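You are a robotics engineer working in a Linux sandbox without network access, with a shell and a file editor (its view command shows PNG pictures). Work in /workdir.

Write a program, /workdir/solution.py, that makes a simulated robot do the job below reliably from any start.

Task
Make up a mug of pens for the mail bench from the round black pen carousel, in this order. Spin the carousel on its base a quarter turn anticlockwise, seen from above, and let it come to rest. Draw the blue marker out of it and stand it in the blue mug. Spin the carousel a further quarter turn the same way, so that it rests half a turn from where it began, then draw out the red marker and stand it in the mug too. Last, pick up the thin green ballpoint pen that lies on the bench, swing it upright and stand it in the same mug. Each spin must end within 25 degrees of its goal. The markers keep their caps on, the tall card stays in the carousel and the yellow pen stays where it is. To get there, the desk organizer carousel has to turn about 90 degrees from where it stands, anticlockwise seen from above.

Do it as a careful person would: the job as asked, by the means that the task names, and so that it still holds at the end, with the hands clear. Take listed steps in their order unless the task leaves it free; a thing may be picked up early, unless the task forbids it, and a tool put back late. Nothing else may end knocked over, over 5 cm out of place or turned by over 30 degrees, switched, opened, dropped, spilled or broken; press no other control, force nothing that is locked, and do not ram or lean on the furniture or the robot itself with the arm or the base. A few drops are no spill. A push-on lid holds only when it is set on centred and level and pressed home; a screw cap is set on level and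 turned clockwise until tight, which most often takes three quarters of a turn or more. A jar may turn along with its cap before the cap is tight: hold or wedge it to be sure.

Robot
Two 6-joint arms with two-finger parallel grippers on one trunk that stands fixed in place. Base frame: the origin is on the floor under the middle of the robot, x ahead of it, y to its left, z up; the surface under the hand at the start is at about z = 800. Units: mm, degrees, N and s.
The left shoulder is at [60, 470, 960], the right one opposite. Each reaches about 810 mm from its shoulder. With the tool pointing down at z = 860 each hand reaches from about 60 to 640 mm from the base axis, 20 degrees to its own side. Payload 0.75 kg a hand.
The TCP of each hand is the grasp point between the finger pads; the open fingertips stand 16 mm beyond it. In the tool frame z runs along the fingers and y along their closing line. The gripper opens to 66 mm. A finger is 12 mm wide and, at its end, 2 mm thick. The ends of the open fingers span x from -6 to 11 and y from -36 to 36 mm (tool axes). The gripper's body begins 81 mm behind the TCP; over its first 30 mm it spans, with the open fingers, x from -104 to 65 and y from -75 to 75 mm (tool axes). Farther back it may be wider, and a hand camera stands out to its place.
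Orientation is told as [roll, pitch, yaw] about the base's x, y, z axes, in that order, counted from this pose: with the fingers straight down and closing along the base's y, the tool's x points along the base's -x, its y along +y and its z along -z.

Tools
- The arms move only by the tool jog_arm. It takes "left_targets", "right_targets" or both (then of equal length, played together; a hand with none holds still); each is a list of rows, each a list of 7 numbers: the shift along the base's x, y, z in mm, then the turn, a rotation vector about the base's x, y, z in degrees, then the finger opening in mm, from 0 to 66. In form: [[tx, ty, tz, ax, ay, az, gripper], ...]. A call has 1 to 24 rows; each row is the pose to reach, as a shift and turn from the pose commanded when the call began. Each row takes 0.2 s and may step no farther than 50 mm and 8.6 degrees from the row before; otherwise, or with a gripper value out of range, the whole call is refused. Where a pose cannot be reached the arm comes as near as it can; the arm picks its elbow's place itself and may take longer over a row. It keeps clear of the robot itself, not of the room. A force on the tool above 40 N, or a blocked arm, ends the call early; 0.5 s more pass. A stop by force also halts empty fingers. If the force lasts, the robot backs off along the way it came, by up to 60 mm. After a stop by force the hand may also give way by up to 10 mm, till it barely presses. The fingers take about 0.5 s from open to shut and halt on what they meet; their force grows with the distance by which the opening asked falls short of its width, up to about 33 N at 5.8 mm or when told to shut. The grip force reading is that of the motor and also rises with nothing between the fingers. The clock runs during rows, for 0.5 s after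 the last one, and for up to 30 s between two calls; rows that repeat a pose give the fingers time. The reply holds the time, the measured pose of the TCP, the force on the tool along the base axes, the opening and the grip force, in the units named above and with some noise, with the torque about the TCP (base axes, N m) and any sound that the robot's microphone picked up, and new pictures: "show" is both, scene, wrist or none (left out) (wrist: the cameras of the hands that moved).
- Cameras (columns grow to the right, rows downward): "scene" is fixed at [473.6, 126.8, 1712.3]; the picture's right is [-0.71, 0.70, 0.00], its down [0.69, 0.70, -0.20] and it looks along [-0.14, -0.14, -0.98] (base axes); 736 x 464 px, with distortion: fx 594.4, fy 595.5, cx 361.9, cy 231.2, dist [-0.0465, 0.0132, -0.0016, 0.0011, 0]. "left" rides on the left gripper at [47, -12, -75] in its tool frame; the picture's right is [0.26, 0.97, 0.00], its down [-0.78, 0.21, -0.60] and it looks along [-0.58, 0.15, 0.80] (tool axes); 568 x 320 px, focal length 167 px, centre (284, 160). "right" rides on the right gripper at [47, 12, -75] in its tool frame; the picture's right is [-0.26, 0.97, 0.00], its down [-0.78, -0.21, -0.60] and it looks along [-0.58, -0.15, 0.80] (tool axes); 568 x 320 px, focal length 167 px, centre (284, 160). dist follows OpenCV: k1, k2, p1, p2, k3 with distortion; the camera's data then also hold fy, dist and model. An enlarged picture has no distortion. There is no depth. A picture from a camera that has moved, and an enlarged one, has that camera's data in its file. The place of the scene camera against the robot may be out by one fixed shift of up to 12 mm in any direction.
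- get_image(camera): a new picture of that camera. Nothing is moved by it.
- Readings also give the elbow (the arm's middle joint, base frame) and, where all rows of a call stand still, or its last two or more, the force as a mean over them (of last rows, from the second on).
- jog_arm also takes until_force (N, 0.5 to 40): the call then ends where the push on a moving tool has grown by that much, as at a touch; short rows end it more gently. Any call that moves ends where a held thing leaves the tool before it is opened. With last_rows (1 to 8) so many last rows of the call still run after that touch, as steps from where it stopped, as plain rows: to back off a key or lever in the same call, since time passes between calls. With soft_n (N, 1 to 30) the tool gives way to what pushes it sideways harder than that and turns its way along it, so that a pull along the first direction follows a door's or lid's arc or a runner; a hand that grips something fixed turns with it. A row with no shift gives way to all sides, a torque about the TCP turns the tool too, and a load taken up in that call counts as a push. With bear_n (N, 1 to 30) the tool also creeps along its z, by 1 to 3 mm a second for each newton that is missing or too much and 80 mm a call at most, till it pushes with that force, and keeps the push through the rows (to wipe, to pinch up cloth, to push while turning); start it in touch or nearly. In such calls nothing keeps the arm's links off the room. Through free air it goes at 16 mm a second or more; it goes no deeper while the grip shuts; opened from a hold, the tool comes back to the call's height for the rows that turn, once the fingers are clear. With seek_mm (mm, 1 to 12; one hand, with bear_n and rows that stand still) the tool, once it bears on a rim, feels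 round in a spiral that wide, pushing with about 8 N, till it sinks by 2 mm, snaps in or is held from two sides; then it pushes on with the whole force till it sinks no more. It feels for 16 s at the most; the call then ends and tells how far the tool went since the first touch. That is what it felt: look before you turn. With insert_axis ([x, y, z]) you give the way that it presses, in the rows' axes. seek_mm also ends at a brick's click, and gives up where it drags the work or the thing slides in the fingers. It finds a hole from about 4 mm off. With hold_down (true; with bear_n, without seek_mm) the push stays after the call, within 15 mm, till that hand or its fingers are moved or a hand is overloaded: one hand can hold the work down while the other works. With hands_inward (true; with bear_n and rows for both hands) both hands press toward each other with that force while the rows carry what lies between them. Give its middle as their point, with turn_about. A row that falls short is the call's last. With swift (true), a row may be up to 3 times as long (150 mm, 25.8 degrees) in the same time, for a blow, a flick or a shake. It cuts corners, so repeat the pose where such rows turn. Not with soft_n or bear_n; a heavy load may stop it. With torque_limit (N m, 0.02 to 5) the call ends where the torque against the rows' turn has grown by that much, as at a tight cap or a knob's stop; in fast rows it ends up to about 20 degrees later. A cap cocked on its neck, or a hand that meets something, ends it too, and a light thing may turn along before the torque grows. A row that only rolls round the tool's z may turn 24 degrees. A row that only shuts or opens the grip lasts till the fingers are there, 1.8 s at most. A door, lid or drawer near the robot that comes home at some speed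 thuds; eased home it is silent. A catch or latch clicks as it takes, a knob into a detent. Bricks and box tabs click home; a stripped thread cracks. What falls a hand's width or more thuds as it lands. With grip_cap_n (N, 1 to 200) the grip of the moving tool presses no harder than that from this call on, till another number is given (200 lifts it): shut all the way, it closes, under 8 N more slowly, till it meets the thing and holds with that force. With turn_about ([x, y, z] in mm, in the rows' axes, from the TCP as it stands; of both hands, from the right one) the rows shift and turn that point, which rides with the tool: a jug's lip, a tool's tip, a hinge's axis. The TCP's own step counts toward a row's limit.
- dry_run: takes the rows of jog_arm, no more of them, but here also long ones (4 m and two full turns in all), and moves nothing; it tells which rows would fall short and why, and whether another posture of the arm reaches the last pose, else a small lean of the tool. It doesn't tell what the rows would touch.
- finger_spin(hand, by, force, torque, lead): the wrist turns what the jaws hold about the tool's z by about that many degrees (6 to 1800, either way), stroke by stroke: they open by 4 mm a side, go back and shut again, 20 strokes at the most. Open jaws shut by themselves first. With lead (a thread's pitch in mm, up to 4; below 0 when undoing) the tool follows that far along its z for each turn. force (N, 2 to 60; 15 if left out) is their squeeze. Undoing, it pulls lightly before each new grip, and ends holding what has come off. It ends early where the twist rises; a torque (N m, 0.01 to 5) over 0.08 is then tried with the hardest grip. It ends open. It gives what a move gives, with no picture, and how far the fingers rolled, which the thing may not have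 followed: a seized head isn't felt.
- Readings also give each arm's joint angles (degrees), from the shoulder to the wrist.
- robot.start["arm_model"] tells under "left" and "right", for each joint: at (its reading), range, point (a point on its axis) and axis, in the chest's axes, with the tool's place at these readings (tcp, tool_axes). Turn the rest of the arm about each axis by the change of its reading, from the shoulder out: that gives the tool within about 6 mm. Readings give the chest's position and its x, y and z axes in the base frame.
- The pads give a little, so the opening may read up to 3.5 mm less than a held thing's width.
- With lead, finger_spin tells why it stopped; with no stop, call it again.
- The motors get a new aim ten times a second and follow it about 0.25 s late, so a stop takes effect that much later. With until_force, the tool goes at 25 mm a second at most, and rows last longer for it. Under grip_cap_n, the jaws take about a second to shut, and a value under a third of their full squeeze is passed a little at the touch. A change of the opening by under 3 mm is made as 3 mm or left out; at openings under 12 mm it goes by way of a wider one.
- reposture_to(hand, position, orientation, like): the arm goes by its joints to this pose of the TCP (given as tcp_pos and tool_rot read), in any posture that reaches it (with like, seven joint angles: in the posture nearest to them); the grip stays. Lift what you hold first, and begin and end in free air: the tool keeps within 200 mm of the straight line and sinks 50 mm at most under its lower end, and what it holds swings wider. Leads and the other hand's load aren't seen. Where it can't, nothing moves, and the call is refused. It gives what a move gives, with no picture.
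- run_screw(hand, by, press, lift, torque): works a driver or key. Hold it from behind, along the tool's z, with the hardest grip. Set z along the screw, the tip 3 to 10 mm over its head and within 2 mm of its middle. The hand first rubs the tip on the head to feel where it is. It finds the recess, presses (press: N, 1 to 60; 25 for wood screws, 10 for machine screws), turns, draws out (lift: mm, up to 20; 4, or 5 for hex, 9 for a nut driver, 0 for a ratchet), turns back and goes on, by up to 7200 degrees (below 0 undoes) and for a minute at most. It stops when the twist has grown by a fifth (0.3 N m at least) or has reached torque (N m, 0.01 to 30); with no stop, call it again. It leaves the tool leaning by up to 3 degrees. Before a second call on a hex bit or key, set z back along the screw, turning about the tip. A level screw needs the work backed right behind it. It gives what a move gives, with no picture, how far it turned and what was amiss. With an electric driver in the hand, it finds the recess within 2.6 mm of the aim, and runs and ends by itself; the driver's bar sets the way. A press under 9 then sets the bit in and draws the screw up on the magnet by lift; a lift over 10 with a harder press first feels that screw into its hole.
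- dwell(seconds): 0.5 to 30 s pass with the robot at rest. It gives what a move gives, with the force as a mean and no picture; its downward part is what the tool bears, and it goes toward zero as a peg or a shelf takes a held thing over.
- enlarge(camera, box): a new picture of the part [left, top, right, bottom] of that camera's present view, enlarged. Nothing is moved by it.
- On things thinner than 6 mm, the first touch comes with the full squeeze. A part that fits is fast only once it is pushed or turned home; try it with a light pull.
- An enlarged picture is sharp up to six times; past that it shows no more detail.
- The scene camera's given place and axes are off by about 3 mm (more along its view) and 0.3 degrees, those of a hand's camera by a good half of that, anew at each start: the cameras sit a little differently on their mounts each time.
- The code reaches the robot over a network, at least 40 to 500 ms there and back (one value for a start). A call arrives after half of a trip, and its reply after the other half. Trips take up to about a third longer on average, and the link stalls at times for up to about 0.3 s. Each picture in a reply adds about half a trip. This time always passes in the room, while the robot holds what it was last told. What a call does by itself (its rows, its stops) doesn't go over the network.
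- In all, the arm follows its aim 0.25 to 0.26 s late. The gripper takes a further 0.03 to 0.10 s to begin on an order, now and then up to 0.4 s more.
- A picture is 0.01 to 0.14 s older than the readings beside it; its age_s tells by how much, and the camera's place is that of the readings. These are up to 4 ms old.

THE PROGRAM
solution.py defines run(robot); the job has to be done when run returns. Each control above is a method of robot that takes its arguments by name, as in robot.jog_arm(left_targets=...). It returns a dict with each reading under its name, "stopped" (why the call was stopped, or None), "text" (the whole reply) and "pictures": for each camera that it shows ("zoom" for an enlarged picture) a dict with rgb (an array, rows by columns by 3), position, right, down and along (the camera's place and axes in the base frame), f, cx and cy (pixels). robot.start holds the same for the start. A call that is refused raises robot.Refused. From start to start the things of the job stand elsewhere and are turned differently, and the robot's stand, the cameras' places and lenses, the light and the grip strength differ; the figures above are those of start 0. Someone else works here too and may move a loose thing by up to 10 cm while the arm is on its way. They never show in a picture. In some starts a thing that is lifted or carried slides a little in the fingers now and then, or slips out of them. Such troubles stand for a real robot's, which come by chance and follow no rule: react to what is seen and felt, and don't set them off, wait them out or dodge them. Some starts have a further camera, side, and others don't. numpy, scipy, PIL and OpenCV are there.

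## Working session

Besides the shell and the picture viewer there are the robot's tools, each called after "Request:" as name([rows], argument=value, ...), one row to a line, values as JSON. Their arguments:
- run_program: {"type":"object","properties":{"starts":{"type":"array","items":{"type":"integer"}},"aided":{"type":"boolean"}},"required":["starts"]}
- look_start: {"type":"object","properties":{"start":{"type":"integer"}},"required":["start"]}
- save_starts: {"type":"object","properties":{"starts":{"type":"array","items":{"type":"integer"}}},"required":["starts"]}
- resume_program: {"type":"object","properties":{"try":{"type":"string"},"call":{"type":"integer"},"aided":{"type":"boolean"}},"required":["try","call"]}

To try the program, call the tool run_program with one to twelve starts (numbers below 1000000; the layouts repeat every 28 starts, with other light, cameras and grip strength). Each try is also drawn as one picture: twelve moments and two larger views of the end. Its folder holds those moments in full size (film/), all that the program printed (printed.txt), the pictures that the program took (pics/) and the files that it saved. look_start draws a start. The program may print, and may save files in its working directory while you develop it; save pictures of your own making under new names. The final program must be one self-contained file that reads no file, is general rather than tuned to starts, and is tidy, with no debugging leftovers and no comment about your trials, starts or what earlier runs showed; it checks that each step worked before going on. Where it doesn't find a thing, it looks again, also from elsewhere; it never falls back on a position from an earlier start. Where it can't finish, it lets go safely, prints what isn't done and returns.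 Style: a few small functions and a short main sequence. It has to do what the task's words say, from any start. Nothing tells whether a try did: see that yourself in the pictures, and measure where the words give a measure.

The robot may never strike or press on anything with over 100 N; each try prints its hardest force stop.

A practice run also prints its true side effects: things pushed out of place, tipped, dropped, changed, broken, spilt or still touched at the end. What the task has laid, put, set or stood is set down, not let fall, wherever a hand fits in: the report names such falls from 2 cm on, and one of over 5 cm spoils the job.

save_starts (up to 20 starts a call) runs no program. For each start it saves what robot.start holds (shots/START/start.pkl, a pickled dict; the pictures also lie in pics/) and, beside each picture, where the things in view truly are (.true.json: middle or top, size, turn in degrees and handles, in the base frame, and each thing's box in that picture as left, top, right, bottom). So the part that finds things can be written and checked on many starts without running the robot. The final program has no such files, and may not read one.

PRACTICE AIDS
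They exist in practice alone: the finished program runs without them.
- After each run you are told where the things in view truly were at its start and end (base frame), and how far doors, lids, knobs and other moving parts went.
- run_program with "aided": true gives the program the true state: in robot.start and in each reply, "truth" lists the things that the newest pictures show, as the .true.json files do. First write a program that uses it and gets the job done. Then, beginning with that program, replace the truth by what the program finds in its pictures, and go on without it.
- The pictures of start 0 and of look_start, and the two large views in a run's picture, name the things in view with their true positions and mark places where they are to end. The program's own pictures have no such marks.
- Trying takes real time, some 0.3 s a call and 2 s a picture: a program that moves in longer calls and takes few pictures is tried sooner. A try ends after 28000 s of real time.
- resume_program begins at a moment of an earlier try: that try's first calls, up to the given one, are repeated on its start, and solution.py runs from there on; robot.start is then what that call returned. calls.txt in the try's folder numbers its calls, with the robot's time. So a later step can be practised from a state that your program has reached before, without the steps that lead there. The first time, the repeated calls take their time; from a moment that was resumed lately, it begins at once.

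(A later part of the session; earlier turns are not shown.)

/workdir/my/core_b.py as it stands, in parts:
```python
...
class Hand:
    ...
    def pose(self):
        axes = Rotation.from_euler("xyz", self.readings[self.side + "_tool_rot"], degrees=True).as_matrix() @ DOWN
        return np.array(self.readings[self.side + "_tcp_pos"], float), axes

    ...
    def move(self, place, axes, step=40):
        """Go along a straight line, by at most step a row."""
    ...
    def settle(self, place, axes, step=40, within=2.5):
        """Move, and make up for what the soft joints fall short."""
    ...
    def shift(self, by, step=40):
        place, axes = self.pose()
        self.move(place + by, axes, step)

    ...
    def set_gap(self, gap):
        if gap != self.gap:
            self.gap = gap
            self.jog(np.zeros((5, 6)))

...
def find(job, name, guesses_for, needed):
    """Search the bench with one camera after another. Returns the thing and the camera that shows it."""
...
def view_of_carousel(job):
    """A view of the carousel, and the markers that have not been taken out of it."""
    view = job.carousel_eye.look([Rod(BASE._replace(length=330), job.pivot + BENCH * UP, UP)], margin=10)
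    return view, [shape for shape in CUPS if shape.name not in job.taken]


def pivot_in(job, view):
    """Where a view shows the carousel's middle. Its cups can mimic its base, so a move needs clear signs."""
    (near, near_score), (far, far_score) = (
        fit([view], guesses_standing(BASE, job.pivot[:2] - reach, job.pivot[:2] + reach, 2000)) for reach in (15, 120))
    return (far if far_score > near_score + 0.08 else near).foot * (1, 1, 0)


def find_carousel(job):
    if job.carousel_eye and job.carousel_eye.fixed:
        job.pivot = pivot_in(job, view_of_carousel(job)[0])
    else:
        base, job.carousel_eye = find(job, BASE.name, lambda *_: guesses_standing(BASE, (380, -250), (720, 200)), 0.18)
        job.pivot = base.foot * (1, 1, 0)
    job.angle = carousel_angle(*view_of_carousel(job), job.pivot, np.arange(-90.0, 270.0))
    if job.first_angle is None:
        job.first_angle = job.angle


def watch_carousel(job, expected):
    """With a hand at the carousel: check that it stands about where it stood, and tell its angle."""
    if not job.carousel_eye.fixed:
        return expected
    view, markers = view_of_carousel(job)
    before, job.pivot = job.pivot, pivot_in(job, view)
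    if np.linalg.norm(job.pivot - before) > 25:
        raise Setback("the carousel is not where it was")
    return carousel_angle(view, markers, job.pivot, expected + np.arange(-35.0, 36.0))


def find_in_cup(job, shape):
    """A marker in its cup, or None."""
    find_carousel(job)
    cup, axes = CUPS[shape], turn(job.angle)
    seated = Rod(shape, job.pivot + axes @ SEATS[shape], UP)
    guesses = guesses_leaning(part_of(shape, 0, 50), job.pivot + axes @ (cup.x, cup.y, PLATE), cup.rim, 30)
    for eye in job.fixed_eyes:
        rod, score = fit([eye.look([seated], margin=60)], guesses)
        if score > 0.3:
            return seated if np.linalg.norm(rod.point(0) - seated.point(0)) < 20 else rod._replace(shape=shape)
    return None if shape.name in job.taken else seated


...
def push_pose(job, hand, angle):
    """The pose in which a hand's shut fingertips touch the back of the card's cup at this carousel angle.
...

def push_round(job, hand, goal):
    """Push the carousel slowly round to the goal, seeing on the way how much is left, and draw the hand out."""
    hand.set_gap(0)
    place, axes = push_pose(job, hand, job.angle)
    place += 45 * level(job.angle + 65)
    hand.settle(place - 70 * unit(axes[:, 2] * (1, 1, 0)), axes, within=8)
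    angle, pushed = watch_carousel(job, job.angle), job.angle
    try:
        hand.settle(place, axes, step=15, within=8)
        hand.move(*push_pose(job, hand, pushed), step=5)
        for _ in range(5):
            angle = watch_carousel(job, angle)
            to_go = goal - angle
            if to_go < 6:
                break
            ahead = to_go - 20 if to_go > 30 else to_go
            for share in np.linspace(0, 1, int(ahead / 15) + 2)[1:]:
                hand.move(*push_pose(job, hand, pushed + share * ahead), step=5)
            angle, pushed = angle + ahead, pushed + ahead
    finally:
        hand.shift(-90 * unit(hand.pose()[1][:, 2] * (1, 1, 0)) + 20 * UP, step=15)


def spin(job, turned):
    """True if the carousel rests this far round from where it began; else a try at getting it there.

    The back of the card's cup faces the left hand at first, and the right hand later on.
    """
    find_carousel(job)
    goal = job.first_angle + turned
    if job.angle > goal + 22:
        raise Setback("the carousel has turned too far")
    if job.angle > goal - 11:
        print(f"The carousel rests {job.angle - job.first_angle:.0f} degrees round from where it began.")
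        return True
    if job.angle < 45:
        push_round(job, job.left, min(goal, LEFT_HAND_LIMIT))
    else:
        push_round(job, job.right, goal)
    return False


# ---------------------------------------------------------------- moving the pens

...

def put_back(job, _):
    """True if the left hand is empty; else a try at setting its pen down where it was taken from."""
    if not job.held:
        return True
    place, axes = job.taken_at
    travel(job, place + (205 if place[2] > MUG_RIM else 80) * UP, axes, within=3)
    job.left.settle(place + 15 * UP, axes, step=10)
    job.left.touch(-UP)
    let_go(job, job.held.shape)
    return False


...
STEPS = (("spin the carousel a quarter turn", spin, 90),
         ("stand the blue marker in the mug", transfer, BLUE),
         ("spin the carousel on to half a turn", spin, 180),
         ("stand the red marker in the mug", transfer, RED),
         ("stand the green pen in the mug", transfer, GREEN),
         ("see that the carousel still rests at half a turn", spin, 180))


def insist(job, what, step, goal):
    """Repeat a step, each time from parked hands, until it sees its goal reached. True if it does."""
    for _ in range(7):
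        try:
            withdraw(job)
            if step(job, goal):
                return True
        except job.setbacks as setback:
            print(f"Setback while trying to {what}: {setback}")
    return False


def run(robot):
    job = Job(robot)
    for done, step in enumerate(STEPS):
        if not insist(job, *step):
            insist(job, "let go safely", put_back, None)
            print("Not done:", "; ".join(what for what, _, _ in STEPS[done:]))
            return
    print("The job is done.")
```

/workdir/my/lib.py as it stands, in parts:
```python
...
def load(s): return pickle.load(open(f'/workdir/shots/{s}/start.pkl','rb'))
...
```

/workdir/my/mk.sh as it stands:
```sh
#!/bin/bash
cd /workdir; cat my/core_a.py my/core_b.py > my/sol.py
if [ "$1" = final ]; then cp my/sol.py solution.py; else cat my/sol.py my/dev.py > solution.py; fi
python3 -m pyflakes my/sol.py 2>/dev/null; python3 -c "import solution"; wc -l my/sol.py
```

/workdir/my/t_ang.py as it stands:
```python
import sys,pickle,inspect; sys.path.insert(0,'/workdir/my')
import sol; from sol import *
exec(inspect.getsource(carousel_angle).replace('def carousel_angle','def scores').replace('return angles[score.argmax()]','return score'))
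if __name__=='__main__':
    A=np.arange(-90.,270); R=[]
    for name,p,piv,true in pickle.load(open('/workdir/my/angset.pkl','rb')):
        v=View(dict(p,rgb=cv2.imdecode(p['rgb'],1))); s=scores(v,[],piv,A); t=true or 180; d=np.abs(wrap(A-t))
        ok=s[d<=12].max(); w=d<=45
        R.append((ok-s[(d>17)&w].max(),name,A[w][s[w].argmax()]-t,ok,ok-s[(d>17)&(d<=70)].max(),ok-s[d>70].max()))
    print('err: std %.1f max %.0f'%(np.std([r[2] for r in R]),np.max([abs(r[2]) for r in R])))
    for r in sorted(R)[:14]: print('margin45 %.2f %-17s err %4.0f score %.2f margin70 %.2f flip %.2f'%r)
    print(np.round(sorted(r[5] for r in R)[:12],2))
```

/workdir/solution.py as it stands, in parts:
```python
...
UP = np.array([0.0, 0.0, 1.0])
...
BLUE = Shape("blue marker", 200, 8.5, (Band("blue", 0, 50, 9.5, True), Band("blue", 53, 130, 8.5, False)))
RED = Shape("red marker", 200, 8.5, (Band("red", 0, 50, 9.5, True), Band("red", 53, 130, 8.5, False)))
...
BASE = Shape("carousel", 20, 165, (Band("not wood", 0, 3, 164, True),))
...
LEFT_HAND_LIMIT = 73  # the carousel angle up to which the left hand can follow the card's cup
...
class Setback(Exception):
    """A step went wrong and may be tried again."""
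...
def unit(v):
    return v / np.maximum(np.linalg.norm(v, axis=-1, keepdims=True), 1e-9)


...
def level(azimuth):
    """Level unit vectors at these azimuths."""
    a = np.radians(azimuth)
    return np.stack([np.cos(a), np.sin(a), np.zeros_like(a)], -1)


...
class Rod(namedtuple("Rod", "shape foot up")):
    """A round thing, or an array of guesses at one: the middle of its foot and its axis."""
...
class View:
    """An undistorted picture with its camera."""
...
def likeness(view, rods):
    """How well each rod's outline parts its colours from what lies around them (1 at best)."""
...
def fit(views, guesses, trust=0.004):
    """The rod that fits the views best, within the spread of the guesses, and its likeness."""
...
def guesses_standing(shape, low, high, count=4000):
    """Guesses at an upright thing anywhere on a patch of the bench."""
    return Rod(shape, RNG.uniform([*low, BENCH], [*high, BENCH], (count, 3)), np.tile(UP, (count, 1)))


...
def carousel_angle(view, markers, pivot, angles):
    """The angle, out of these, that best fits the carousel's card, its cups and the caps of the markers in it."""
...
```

```bash
cd /workdir && export OMP_NUM_THREADS=1; python3 - <<'EOF'
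s=open('my/core_b.py').read()
def between(a,b,new):
    global s
    i=s.index(a); j=s.index(b,i); s=s[:i]+new+s[j:]
between('def find_carousel(job):','def find_in_cup','''def find_carousel(job):
    """Find its middle and its angle. Emptied, it looks much the same half a turn on, so a known angle is followed."""
    if job.carousel_eye and job.carousel_eye.fixed:
        job.pivot = pivot_in(job, view_of_carousel(job)[0])
    else:
        base, job.carousel_eye = find(job, BASE.name, lambda *_: guesses_standing(BASE, (380, -250), (720, 200)), 0.18)
        job.pivot = base.foot * (1, 1, 0)
    if job.angle is None:
        job.angle = job.first_angle = carousel_angle(*view_of_carousel(job), job.pivot, np.arange(-90.0, 270.0))
    else:
        job.angle = carousel_angle(*view_of_carousel(job), job.pivot, job.angle + np.arange(-55.0, 56.0))


def watch_carousel(job):
    """With a hand at the carousel: check that it stands about where it stood, and follow its angle."""
    if job.carousel_eye.fixed:
        view, markers = view_of_carousel(job)
        before, job.pivot = job.pivot, pivot_in(job, view)
        if np.linalg.norm(job.pivot - before) > 25:
            raise Setback("the carousel is not where it was")
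        job.angle = carousel_angle(view, markers, job.pivot, job.angle + np.arange(-35.0, 36.0))


''')
between('def push_round(job, hand, goal):','# ---------------------------------------------------------------- moving the pens','''def push_round(job, hand, goal):
    """Push the carousel slowly round to the goal, seeing on the way how much is left, and draw the hand out."""
    pushed = job.angle
    place, axes = push_pose(job, hand, pushed)
    place += 45 * level(pushed + 65)
    hand.set_gap(0)
    hand.settle(place - 70 * unit(axes[:, 2] * (1, 1, 0)), axes, within=8)
    watch_carousel(job)
    try:
        hand.settle(place, axes, step=15, within=8)
        hand.move(*push_pose(job, hand, pushed), step=5)
        for _ in range(5):
            watch_carousel(job)
            to_go = goal - job.angle
            if to_go < 6 or pushed > goal + 25:
                break
            ahead = to_go - 20 if to_go > 30 else to_go
            strokes = int(ahead / 15) + 1
            for _ in range(strokes):
                pushed, job.angle = pushed + ahead / strokes, job.angle + ahead / strokes
                hand.move(*push_pose(job, hand, pushed), step=5)
    finally:
        hand.shift(-90 * unit(hand.pose()[1][:, 2] * (1, 1, 0)) + 20 * UP, step=15)


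def spin(job, turned, slack=11):
    """True if the carousel rests this far round from where it began; else a try at getting it there.

    The back of the card's cup faces the left hand at first, and the right hand later on.
    """
    find_carousel(job)
    goal = job.first_angle + turned
    if job.angle > goal + 22:
        raise Setback("the carousel has turned too far")
    if job.angle > goal - slack:
        print(f"The carousel rests {job.angle - job.first_angle:.0f} degrees round from where it began.")
        return True
    if job.angle < 45:
        push_round(job, job.left, min(goal, LEFT_HAND_LIMIT))
    else:
        push_round(job, job.right, goal)
    return False


''')
s=s.replace('at half a turn", spin, 180))','at half a turn", spin, 180, 21))')
s=s.replace('def insist(job, what, step, goal):','def insist(job, what, step, *goal):').replace('if step(job, goal):','if step(job, *goal):')
s=s.replace('def put_back(job, _):','def put_back(job):').replace('put_back, None)','put_back)').replace('what for what, _, _ in STEPS','what for what, *_ in STEPS')
open('my/core_b.py','w').write(s)
EOF
my/mk.sh final; awk 'length>120' solution.py
cat > my/t_marg.py <<'EOF'
import sys,pickle,glob,os,json; sys.path.insert(0,'/workdir/my')
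from t_ang import *
A=np.arange(-90.,270)
def rival(v,piv):
    near,ns=fit([v],guesses_standing(BASE,piv[:2]-15,piv[:2]+15,2000))
    g=np.stack(np.meshgrid(np.arange(-120,121,2.5),np.arange(-120,121,2.5)),-1).reshape(-1,2); g=g[np.linalg.norm(g,axis=1)>18]
    f=near.foot+np.c_[g,0*g[:,0]]
    s=np.concatenate([likeness(v,Rod(BASE,b,np.tile(UP,(len(b),1)))) for b in np.array_split(f,10)])
    return ns,s.max(),g[s.argmax()]
if sys.argv[1]=='end':
    R=[]
    for name,p,piv,true in pickle.load(open('/workdir/my/angset.pkl','rb')):
        ns,rs,g=rival(View(dict(p,rgb=cv2.imdecode(p['rgb'],1))),piv); R.append((round(ns-rs,2),name,round(ns,2),g))
    for r in sorted(R,key=lambda r:r[0])[:8]: print('end base margin',*r)
else:
    R=[];P=[]
    for run in sorted(glob.glob('/workdir/runs/02[34]*')):
        f=sorted(glob.glob(run+'/pics/*_zoom.png'))[2]; j=json.load(open(f[:-3]+'json')); j['rgb']=cv2.imread(f)[...,::-1].copy(); P.append((os.path.basename(run),j))
    seen=set()
    for f in sorted(glob.glob('/workdir/runs/*/log.pkl'))[::-1]:
        name=f.split('/')[-2]
        if int(name[:3])<12 or name[3:] in seen: continue
        seen.add(name[3:]); e=[e for e in pickle.load(open(f,'rb')) if e['kind']=='pic'][2]
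        if e['cam']=='scene': P.append((name,dict(e['pic'],rgb=cv2.imdecode(e['pic']['rgb'],1))))
    for name,p in P:
        v=View(p); b,_=fit([v],guesses_standing(BASE,(500,-110),(610,50),2000)); piv=b.foot*(1,1,0)
        s=scores(v,[BLUE,RED],piv,A); ns,rs,g=rival(v,piv)
        R.append((name,round(float(s[abs(A)<8].max()-s[abs(A)>20].max()),2),round(ns-rs,2),round(ns,2)))
    print(len(R),'first angle margin',[r[:2] for r in sorted(R,key=lambda r:r[1])[:5]])
    print('first base margin',[(r[0],float(r[2]),float(r[3])) for r in sorted(R,key=lambda r:r[2])[:6]])
EOF
(python3 my/t_marg.py end > my/o1.txt 2>&1 &  python3 my/t_marg.py first > my/o2.txt 2>&1; wait); cat my/o1.txt my/o2.txt
```

```text
940 my/sol.py
end base margin 0.02 023_start234780 0.32 [-47.5 -12.5]
end base margin 0.03 015_start47 0.27 [-40. -10.]
end base margin 0.04 021_start47 0.3 [-52.5 -15. ]
end base margin 0.06 023_start165384 0.25 [-102.5    0. ]
end base margin 0.06 024_start511852 0.33 [-42.5  -7.5]
end base margin 0.06 024_start606080 0.3 [-80.   -7.5]
end base margin 0.07 015_start25 0.3 [-62.5  -2.5]
end base margin 0.08 024_start632439 0.33 [-62.5   7.5]
60 first angle margin [('023_start171198', 1.24), ('014_start17', 1.49), ('012_start3', 1.52), ('023_start387645', 1.59), ('024_start840627', 1.61)]
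first base margin [('012_start3', 0.12, 0.3), ('021_start47', 0.14, 0.39), ('023_start171198', 0.15, 0.27), ('020_start11', 0.15, 0.41), ('012_start8', 0.16, 0.46), ('018_start303', 0.18, 0.38)]
```

```bash
cd /workdir && python3 - <<'EOF'
s=open('my/core_b.py').read()
s=s.replace('''            to_go = goal - job.angle
            if to_go < 6 or pushed > goal + 25:
''','''            to_go = goal - max(job.angle, pushed - 28)  # the arm's errors explain no greater lag behind the hand
            if to_go < 6:
''')
open('my/core_b.py','w').write(s)
EOF
my/mk.sh final; awk 'length>120' solution.py; md5sum solution.py; cp my/core_b.py my/core_b_v8.py; sed -n '/spinning the carousel/,/moving the pens/p;/- the job/,$p' solution.py; python3 - <<'EOF'
import ast,re
src=open('/workdir/solution.py').read(); t=ast.parse(src)
names=[n.name for n in ast.walk(t) if isinstance(n,(ast.FunctionDef,ast.ClassDef))]+[x.id for n in t.body if isinstance(n,ast.Assign) for tg in n.targets for x in ast.walk(tg) if isinstance(x,ast.Name)]
print('unused:',[n for n in names if len(re.findall(r'\b'+n+r'\b',src))<2])
EOF
```

```text
940 my/sol.py
22f6e8a610f5645211b03afe69c0678b  solution.py
# ---------------------------------------------------------------- spinning the carousel

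def push_pose(job, hand, angle):
    """The pose in which a hand's shut fingertips touch the back of the card's cup at this carousel angle.

    Where the cup is far away the hand lies flatter.
    """
    tip = job.pivot + turn(angle) @ (CARD_CUP.x - 4, CUP_HALF + 2, CARD_CUP.rim - 36)
    azimuth = 0.38 * angle - 62 if hand is job.left else 0.3 * angle + 10
    for tilt in range(45, 80, 2):
        axes = tool_axes(azimuth, tilt)
        if np.linalg.norm(tip - (WRIST + FINGERTIP) * axes[:, 2] - SHOULDERS[hand.side]) < REACH - 5:
            break
    return tip - FINGERTIP * axes[:, 2], axes


def push_round(job, hand, goal):
    """Push the carousel slowly round to the goal, seeing on the way how much is left, and draw the hand out."""
    pushed = job.angle
    place, axes = push_pose(job, hand, pushed)
    place += 45 * level(pushed + 65)
    hand.set_gap(0)
    hand.settle(place - 70 * unit(axes[:, 2] * (1, 1, 0)), axes, within=8)
    watch_carousel(job)
    try:
        hand.settle(place, axes, step=15, within=8)
        hand.move(*push_pose(job, hand, pushed), step=5)
        for _ in range(5):
            watch_carousel(job)
            to_go = goal - max(job.angle, pushed - 28)  # the arm's errors explain no greater lag behind the hand
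            if to_go < 6:
                break
            ahead = to_go - 20 if to_go > 30 else to_go
            strokes = int(ahead / 15) + 1
            for _ in range(strokes):
                pushed, job.angle = pushed + ahead / strokes, job.angle + ahead / strokes
                hand.move(*push_pose(job, hand, pushed), step=5)
    finally:
        hand.shift(-90 * unit(hand.pose()[1][:, 2] * (1, 1, 0)) + 20 * UP, step=15)


def spin(job, turned, slack=11):
    """True if the carousel rests this far round from where it began; else a try at getting it there.

    The back of the card's cup faces the left hand at first, and the right hand later on.
    """
    find_carousel(job)
    goal = job.first_angle + turned
    if job.angle > goal + 22:
        raise Setback("the carousel has turned too far")
    if job.angle > goal - slack:
        print(f"The carousel rests {job.angle - job.first_angle:.0f} degrees round from where it began.")
        return True
    if job.angle < 45:
        push_round(job, job.left, min(goal, LEFT_HAND_LIMIT))
    else:
        push_round(job, job.right, goal)
    return False


# ---------------------------------------------------------------- moving the pens
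# ---------------------------------------------------------------- the job

STEPS = (("spin the carousel a quarter turn", spin, 90),
         ("stand the blue marker in the mug", transfer, BLUE),
         ("spin the carousel on to half a turn", spin, 180),
         ("stand the red marker in the mug", transfer, RED),
         ("stand the green pen in the mug", transfer, GREEN),
         ("see that the carousel still rests at half a turn", spin, 180, 21))


def insist(job, what, step, *goal):
    """Repeat a step, each time from parked hands, until it sees its goal reached. True if it does."""
    for _ in range(7):
        try:
            withdraw(job)
            if step(job, *goal):
                return True
        except job.setbacks as setback:
            print(f"Setback while trying to {what}: {setback}")
    return False


def run(robot):
    job = Job(robot)
    for done, step in enumerate(STEPS):
        if not insist(job, *step):
            insist(job, "let go safely", put_back)
            print("Not done:", "; ".join(what for what, *_ in STEPS[done:]))
            return
    print("The job is done.")
unused: ['run']
```

Request:
run_program(starts=[511852,171198,47])

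```text
start 511852: the program ran to its end; ended at 490 s after 249 calls; force stops 0; side effects: none; picture: runs/025_start511852/film.png
truly, at the start (base frame, mm): desk organizer carousel middle [608.0, -31.0, 900.0], turned to 0.0 degrees (shut 0.0, open 360.0); marker pen middle [640.0, 60.0, 914.0], turned 180.0 degrees; mug top [467.0, 296.0, 807.0], turned -118.0 degrees; marker pen middle [610.0, -120.0, 914.0], turned 180.0 degrees; ballpoint pen middle [339.0, 75.0, 805.0], turned -129.0 degrees; ballpoint pen middle [347.0, -105.0, 805.0], turned -180.0 degrees; rate chart middle [549.0, -30.0, 999.0], turned 90.0 degrees; marker cap middle [610.0, -120.0, 1001.0], turned 180.0 degrees; mug middle [459.0, 280.0, 847.0], turned -118.0 degrees; desk organizer middle [580.0, -30.0, 810.0], turned 90.0 degrees; marker cap middle [640.0, 60.0, 1001.0], turned 180.0 degrees; mail bench middle drawer middle [491.0, 0.0, 675.0], slid to 0.0 (shut 0.0, open 357.0); parcel middle [650.0, -290.0, 830.0], turned -94.0 degrees; envelope middle [420.0, -500.0, 801.0], turned 90.0 degrees
truly, at the end (base frame, mm): desk organizer carousel middle [552.0, -30.0, 900.0], turned to 181.1 degrees (shut 0.0, open 360.0); marker pen middle [492.0, 300.0, 892.0], turned -28.0 degrees; mug top [467.0, 296.0, 807.0], turned -118.0 degrees; marker pen middle [487.0, 283.0, 890.0], turned 29.0 degrees; ballpoint pen middle [473.0, 305.0, 875.0], turned -2.0 degrees; marker cap middle [521.0, 310.0, 974.0], turned -28.0 degrees; envelope middle [420.0, -500.0, 801.0], turned 90.0 degrees; marker cap middle [526.0, 286.0, 967.0], turned 29.0 degrees; envelope middle [420.0, 600.0, 801.0], turned 90.0 degrees; mug middle [459.0, 280.0, 847.0], turned -118.0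 degrees; ballpoint pen middle [347.0, -105.0, 805.0], turned -180.0 degrees
truly, parts that move: desk organizer carousel turns from 0 (shut) to 360 (open) degrees: 0 at the start, 0 to 181.1 on the way, 181.1 at the end; mail bench middle drawer slides from 0 (shut) to 357 (open) mm: 0 at the start, 0 to 0 on the way, 0 at the end; postage meter zero key slides from 0 (shut) to 3 (open) mm: -0 at the start, -0 to -0 on the way, -0 at the end; postage meter ink cover turns from 0 (shut) to 100 (open) degrees: -0 at the start, -0 to -0 on the way, -0 at the end; postage meter start key slides from 0 (shut) to 3 (open) mm: -0 at the start, -0 to -0 on the way, -0 at the end; mail bench left drawer slides from 0 (shut) to 357 (open) mm: 0 at the start, 0 to 0 on the way, 0 at the end
The carousel rests 91 degrees round from where it began.
The blue marker stands in the mug.
The carousel rests 178 degrees round from where it began.
The red marker stands in the mug.
The green pen stands in the mug.
The carousel rests 176 degrees round from where it began.
The job is done.

start 171198: the program ran to its end; ended at 442 s after 259 calls; force stops 0; side effects: none; picture: runs/025_start171198/film.png
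truly, at the start (base frame, mm): desk organizer carousel middle [558.0, 19.0, 900.0], turned to 0.0 degrees (shut 0.0, open 360.0); marker pen middle [590.0, 110.0, 914.0], turned 180.0 degrees; mug top [438.0, 286.0, 807.0], turned -78.0 degrees; marker pen middle [560.0, -70.0, 914.0], turned 180.0 degrees; ballpoint pen middle [292.0, 258.0, 805.0], turned 98.0 degrees; rate chart middle [499.0, 20.0, 999.0], turned 90.0 degrees; ballpoint pen middle [297.0, -55.0, 805.0], turned -180.0 degrees; marker cap middle [560.0, -70.0, 1001.0], turned 180.0 degrees; mug middle [442.0, 268.0, 847.0], turned -78.0 degrees; marker cap middle [590.0, 110.0, 1001.0], turned 180.0 degrees; desk organizer middle [530.0, 20.0, 810.0], turned 90.0 degrees; parcel middle [600.0, -240.0, 830.0], turned -94.0 degrees
truly, at the end (base frame, mm): desk organizer carousel middle [502.0, 17.0, 900.0], turned to 187.0 degrees (shut 0.0, open 360.0); marker pen middle [455.0, 298.0, 887.0], turned -28.0 degrees; mug top [438.0, 286.0, 807.0], turned -78.0 degrees; marker pen middle [462.0, 279.0, 892.0], turned 94.0 degrees; ballpoint pen middle [426.0, 276.0, 877.0], turned -86.0 degrees; marker cap middle [491.0, 296.0, 972.0], turned 94.0 degrees; marker cap middle [498.0, 311.0, 961.0], turned -28.0 degrees; envelope middle [370.0, -450.0, 801.0], turned 90.0 degrees; envelope middle [370.0, 650.0, 801.0], turned 90.0 degrees; mug middle [442.0, 268.0, 847.0], turned -78.0 degrees; weighing dish middle [390.0, -650.0, 821.0], turned 90.0 degrees; parcel middle [610.0, -420.0, 835.0], turned -84.0 degrees
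truly, parts that move: desk organizer carousel turns from 0 (shut) to 360 (open) degrees: 0 at the start, 0 to 187 on the way, 187 at the end; mail bench middle drawer slides from 0 (shut) to 357 (open) mm: 0 at the start, 0 to 0 on the way, 0 at the end; postage meter clear key slides from 0 (shut) to 3 (open) mm: -0 at the start, -0 to -0 on the way, -0 at the end; postage meter zero key slides from 0 (shut) to 3 (open) mm: -0 at the start, -0 to -0 on the way, -0 at the end; postage meter ink cover turns from 0 (shut) to 100 (open) degrees: -0 at the start, -0 to -0 on the way, -0 at the end
The carousel rests 86 degrees round from where it began.
The blue marker stands in the mug.
The carousel rests 183 degrees round from where it began.
The red marker stands in the mug.
The green pen stands in the mug.
The carousel rests 192 degrees round from where it began.
The job is done.

start 47: the program ran to its end; ended at 443 s after 239 calls; force stops 0; side effects: none; picture: runs/025_start47/film.png
truly, at the start (base frame, mm): desk organizer carousel middle [608.0, -31.0, 900.0], turned to 0.0 degrees (shut 0.0, open 360.0); marker pen middle [640.0, 60.0, 914.0], turned -180.0 degrees; mug top [441.0, 273.0, 807.0], turned -98.0 degrees; marker pen middle [610.0, -120.0, 914.0], turned -180.0 degrees; ballpoint pen middle [311.0, 54.0, 805.0], turned -82.0 degrees; mug middle [438.0, 255.0, 847.0], turned -98.0 degrees; ballpoint pen middle [347.0, -105.0, 805.0], turned -180.0 degrees; rate chart middle [549.0, -30.0, 999.0], turned 90.0 degrees; marker cap middle [640.0, 60.0, 1001.0], turned -180.0 degrees; marker cap middle [610.0, -120.0, 1001.0], turned -180.0 degrees; desk organizer middle [580.0, -30.0, 810.0], turned 90.0 degrees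; clipped report middle [640.0, 310.0, 801.0], turned -180.0 degrees; mail bench middle drawer middle [491.0, 0.0, 675.0], slid to 0.0 (shut 0.0, open 357.0); parcel middle [650.0, -290.0, 830.0], turned -94.0 degrees; envelope middle [420.0, -500.0, 801.0], turned 90.0 degrees
truly, at the end (base frame, mm): desk organizer carousel middle [552.0, -28.0, 900.0], turned to 179.1 degrees (shut 0.0, open 360.0); marker pen middle [463.0, 281.0, 891.0], turned -42.0 degrees; mug top [440.0, 273.0, 807.0], turned -98.0 degrees; marker pen middle [462.0, 264.0, 889.0], turned 5.0 degrees; ballpoint pen middle [440.0, 270.0, 873.0], turned 172.0 degrees; marker cap middle [498.0, 290.0, 970.0], turned -42.0 degrees; marker cap middle [502.0, 272.0, 966.0], turned 5.0 degrees; envelope middle [420.0, -500.0, 801.0], turned 90.0 degrees; envelope middle [420.0, 600.0, 801.0], turned 90.0 degrees; mug middle [438.0, 255.0, 847.0], turned -98.0 degrees; ballpoint pen middle [347.0, -105.0, 805.0], turned -180.0 degrees
truly, parts that move: desk organizer carousel turns from 0 (shut) to 360 (open) degrees: 0 at the start, 0 to 179.1 on the way, 179.1 at the end; mail bench middle drawer slides from 0 (shut) to 357 (open) mm: 0 at the start, 0 to 0 on the way, 0 at the end; postage meter start key slides from 0 (shut) to 3 (open) mm: -0 at the start, -0 to -0 on the way, -0 at the end; postage meter ink cover turns from 0 (shut) to 100 (open) degrees: -0 at the start, -0 to -0 on the way, -0 at the end; postage meter zero key slides from 0 (shut) to 3 (open) mm: -0 at the start, -0 to -0 on the way, -0 at the end; postage meter nine key slides from 0 (shut) to 3 (open) mm: -0 at the start, -0 to -0 on the way, -0 at the end; mail bench left drawer slides from 0 (shut) to 357 (open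) mm: 0 at the start, 0 to 0 on the way, 0 at the end
The carousel rests 90 degrees round from where it began.
The blue marker stands in the mug.
The carousel rests 175 degrees round from where it began.
The red marker stands in the mug.
The green pen stands in the mug.
The carousel rests 181 degrees round from where it began.
The job is done.
```

```bash
cd /workdir && md5sum solution.py && wc -l solution.py && python3 -c "
import random
used={*range(40),43,44,47,1003,20417,301288,777001,5150,64123,912345,480022,101,202,303,404,505,606,707,808,909,1010,1111,1212,783897,146977,461686,141464,300363,587438,825118,320703,272159,622072,387645,245109,400751,739361,234780,171198,165384,433939,966942,840627,632439,910381,887574,719489,606080,511852,385872,503926}
random.seed(90210)
out={}
while len(out)<28:
    s=random.randrange(1000,1000000)
    if s not in used and s%28 not in out: out[s%28]=s
print(list(out.values()))
print(list(out.keys()))
"
```

```text
22f6e8a610f5645211b03afe69c0678b  solution.py
940 solution.py
[601195, 768934, 783644, 43182, 847854, 990024, 969034, 565644, 518479, 279289, 159226, 6800, 125001, 440453, 45745, 212252, 251628, 361314, 876623, 531717, 709955, 795596, 975203, 672695, 367774, 5191, 214369, 70285]
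[7, 26, 8, 6, 14, 0, 10, 16, 3, 17, 18, 24, 9, 13, 21, 12, 20, 2, 27, 25, 15, 4, 19, 23, 22, 11, 1, 5]
```

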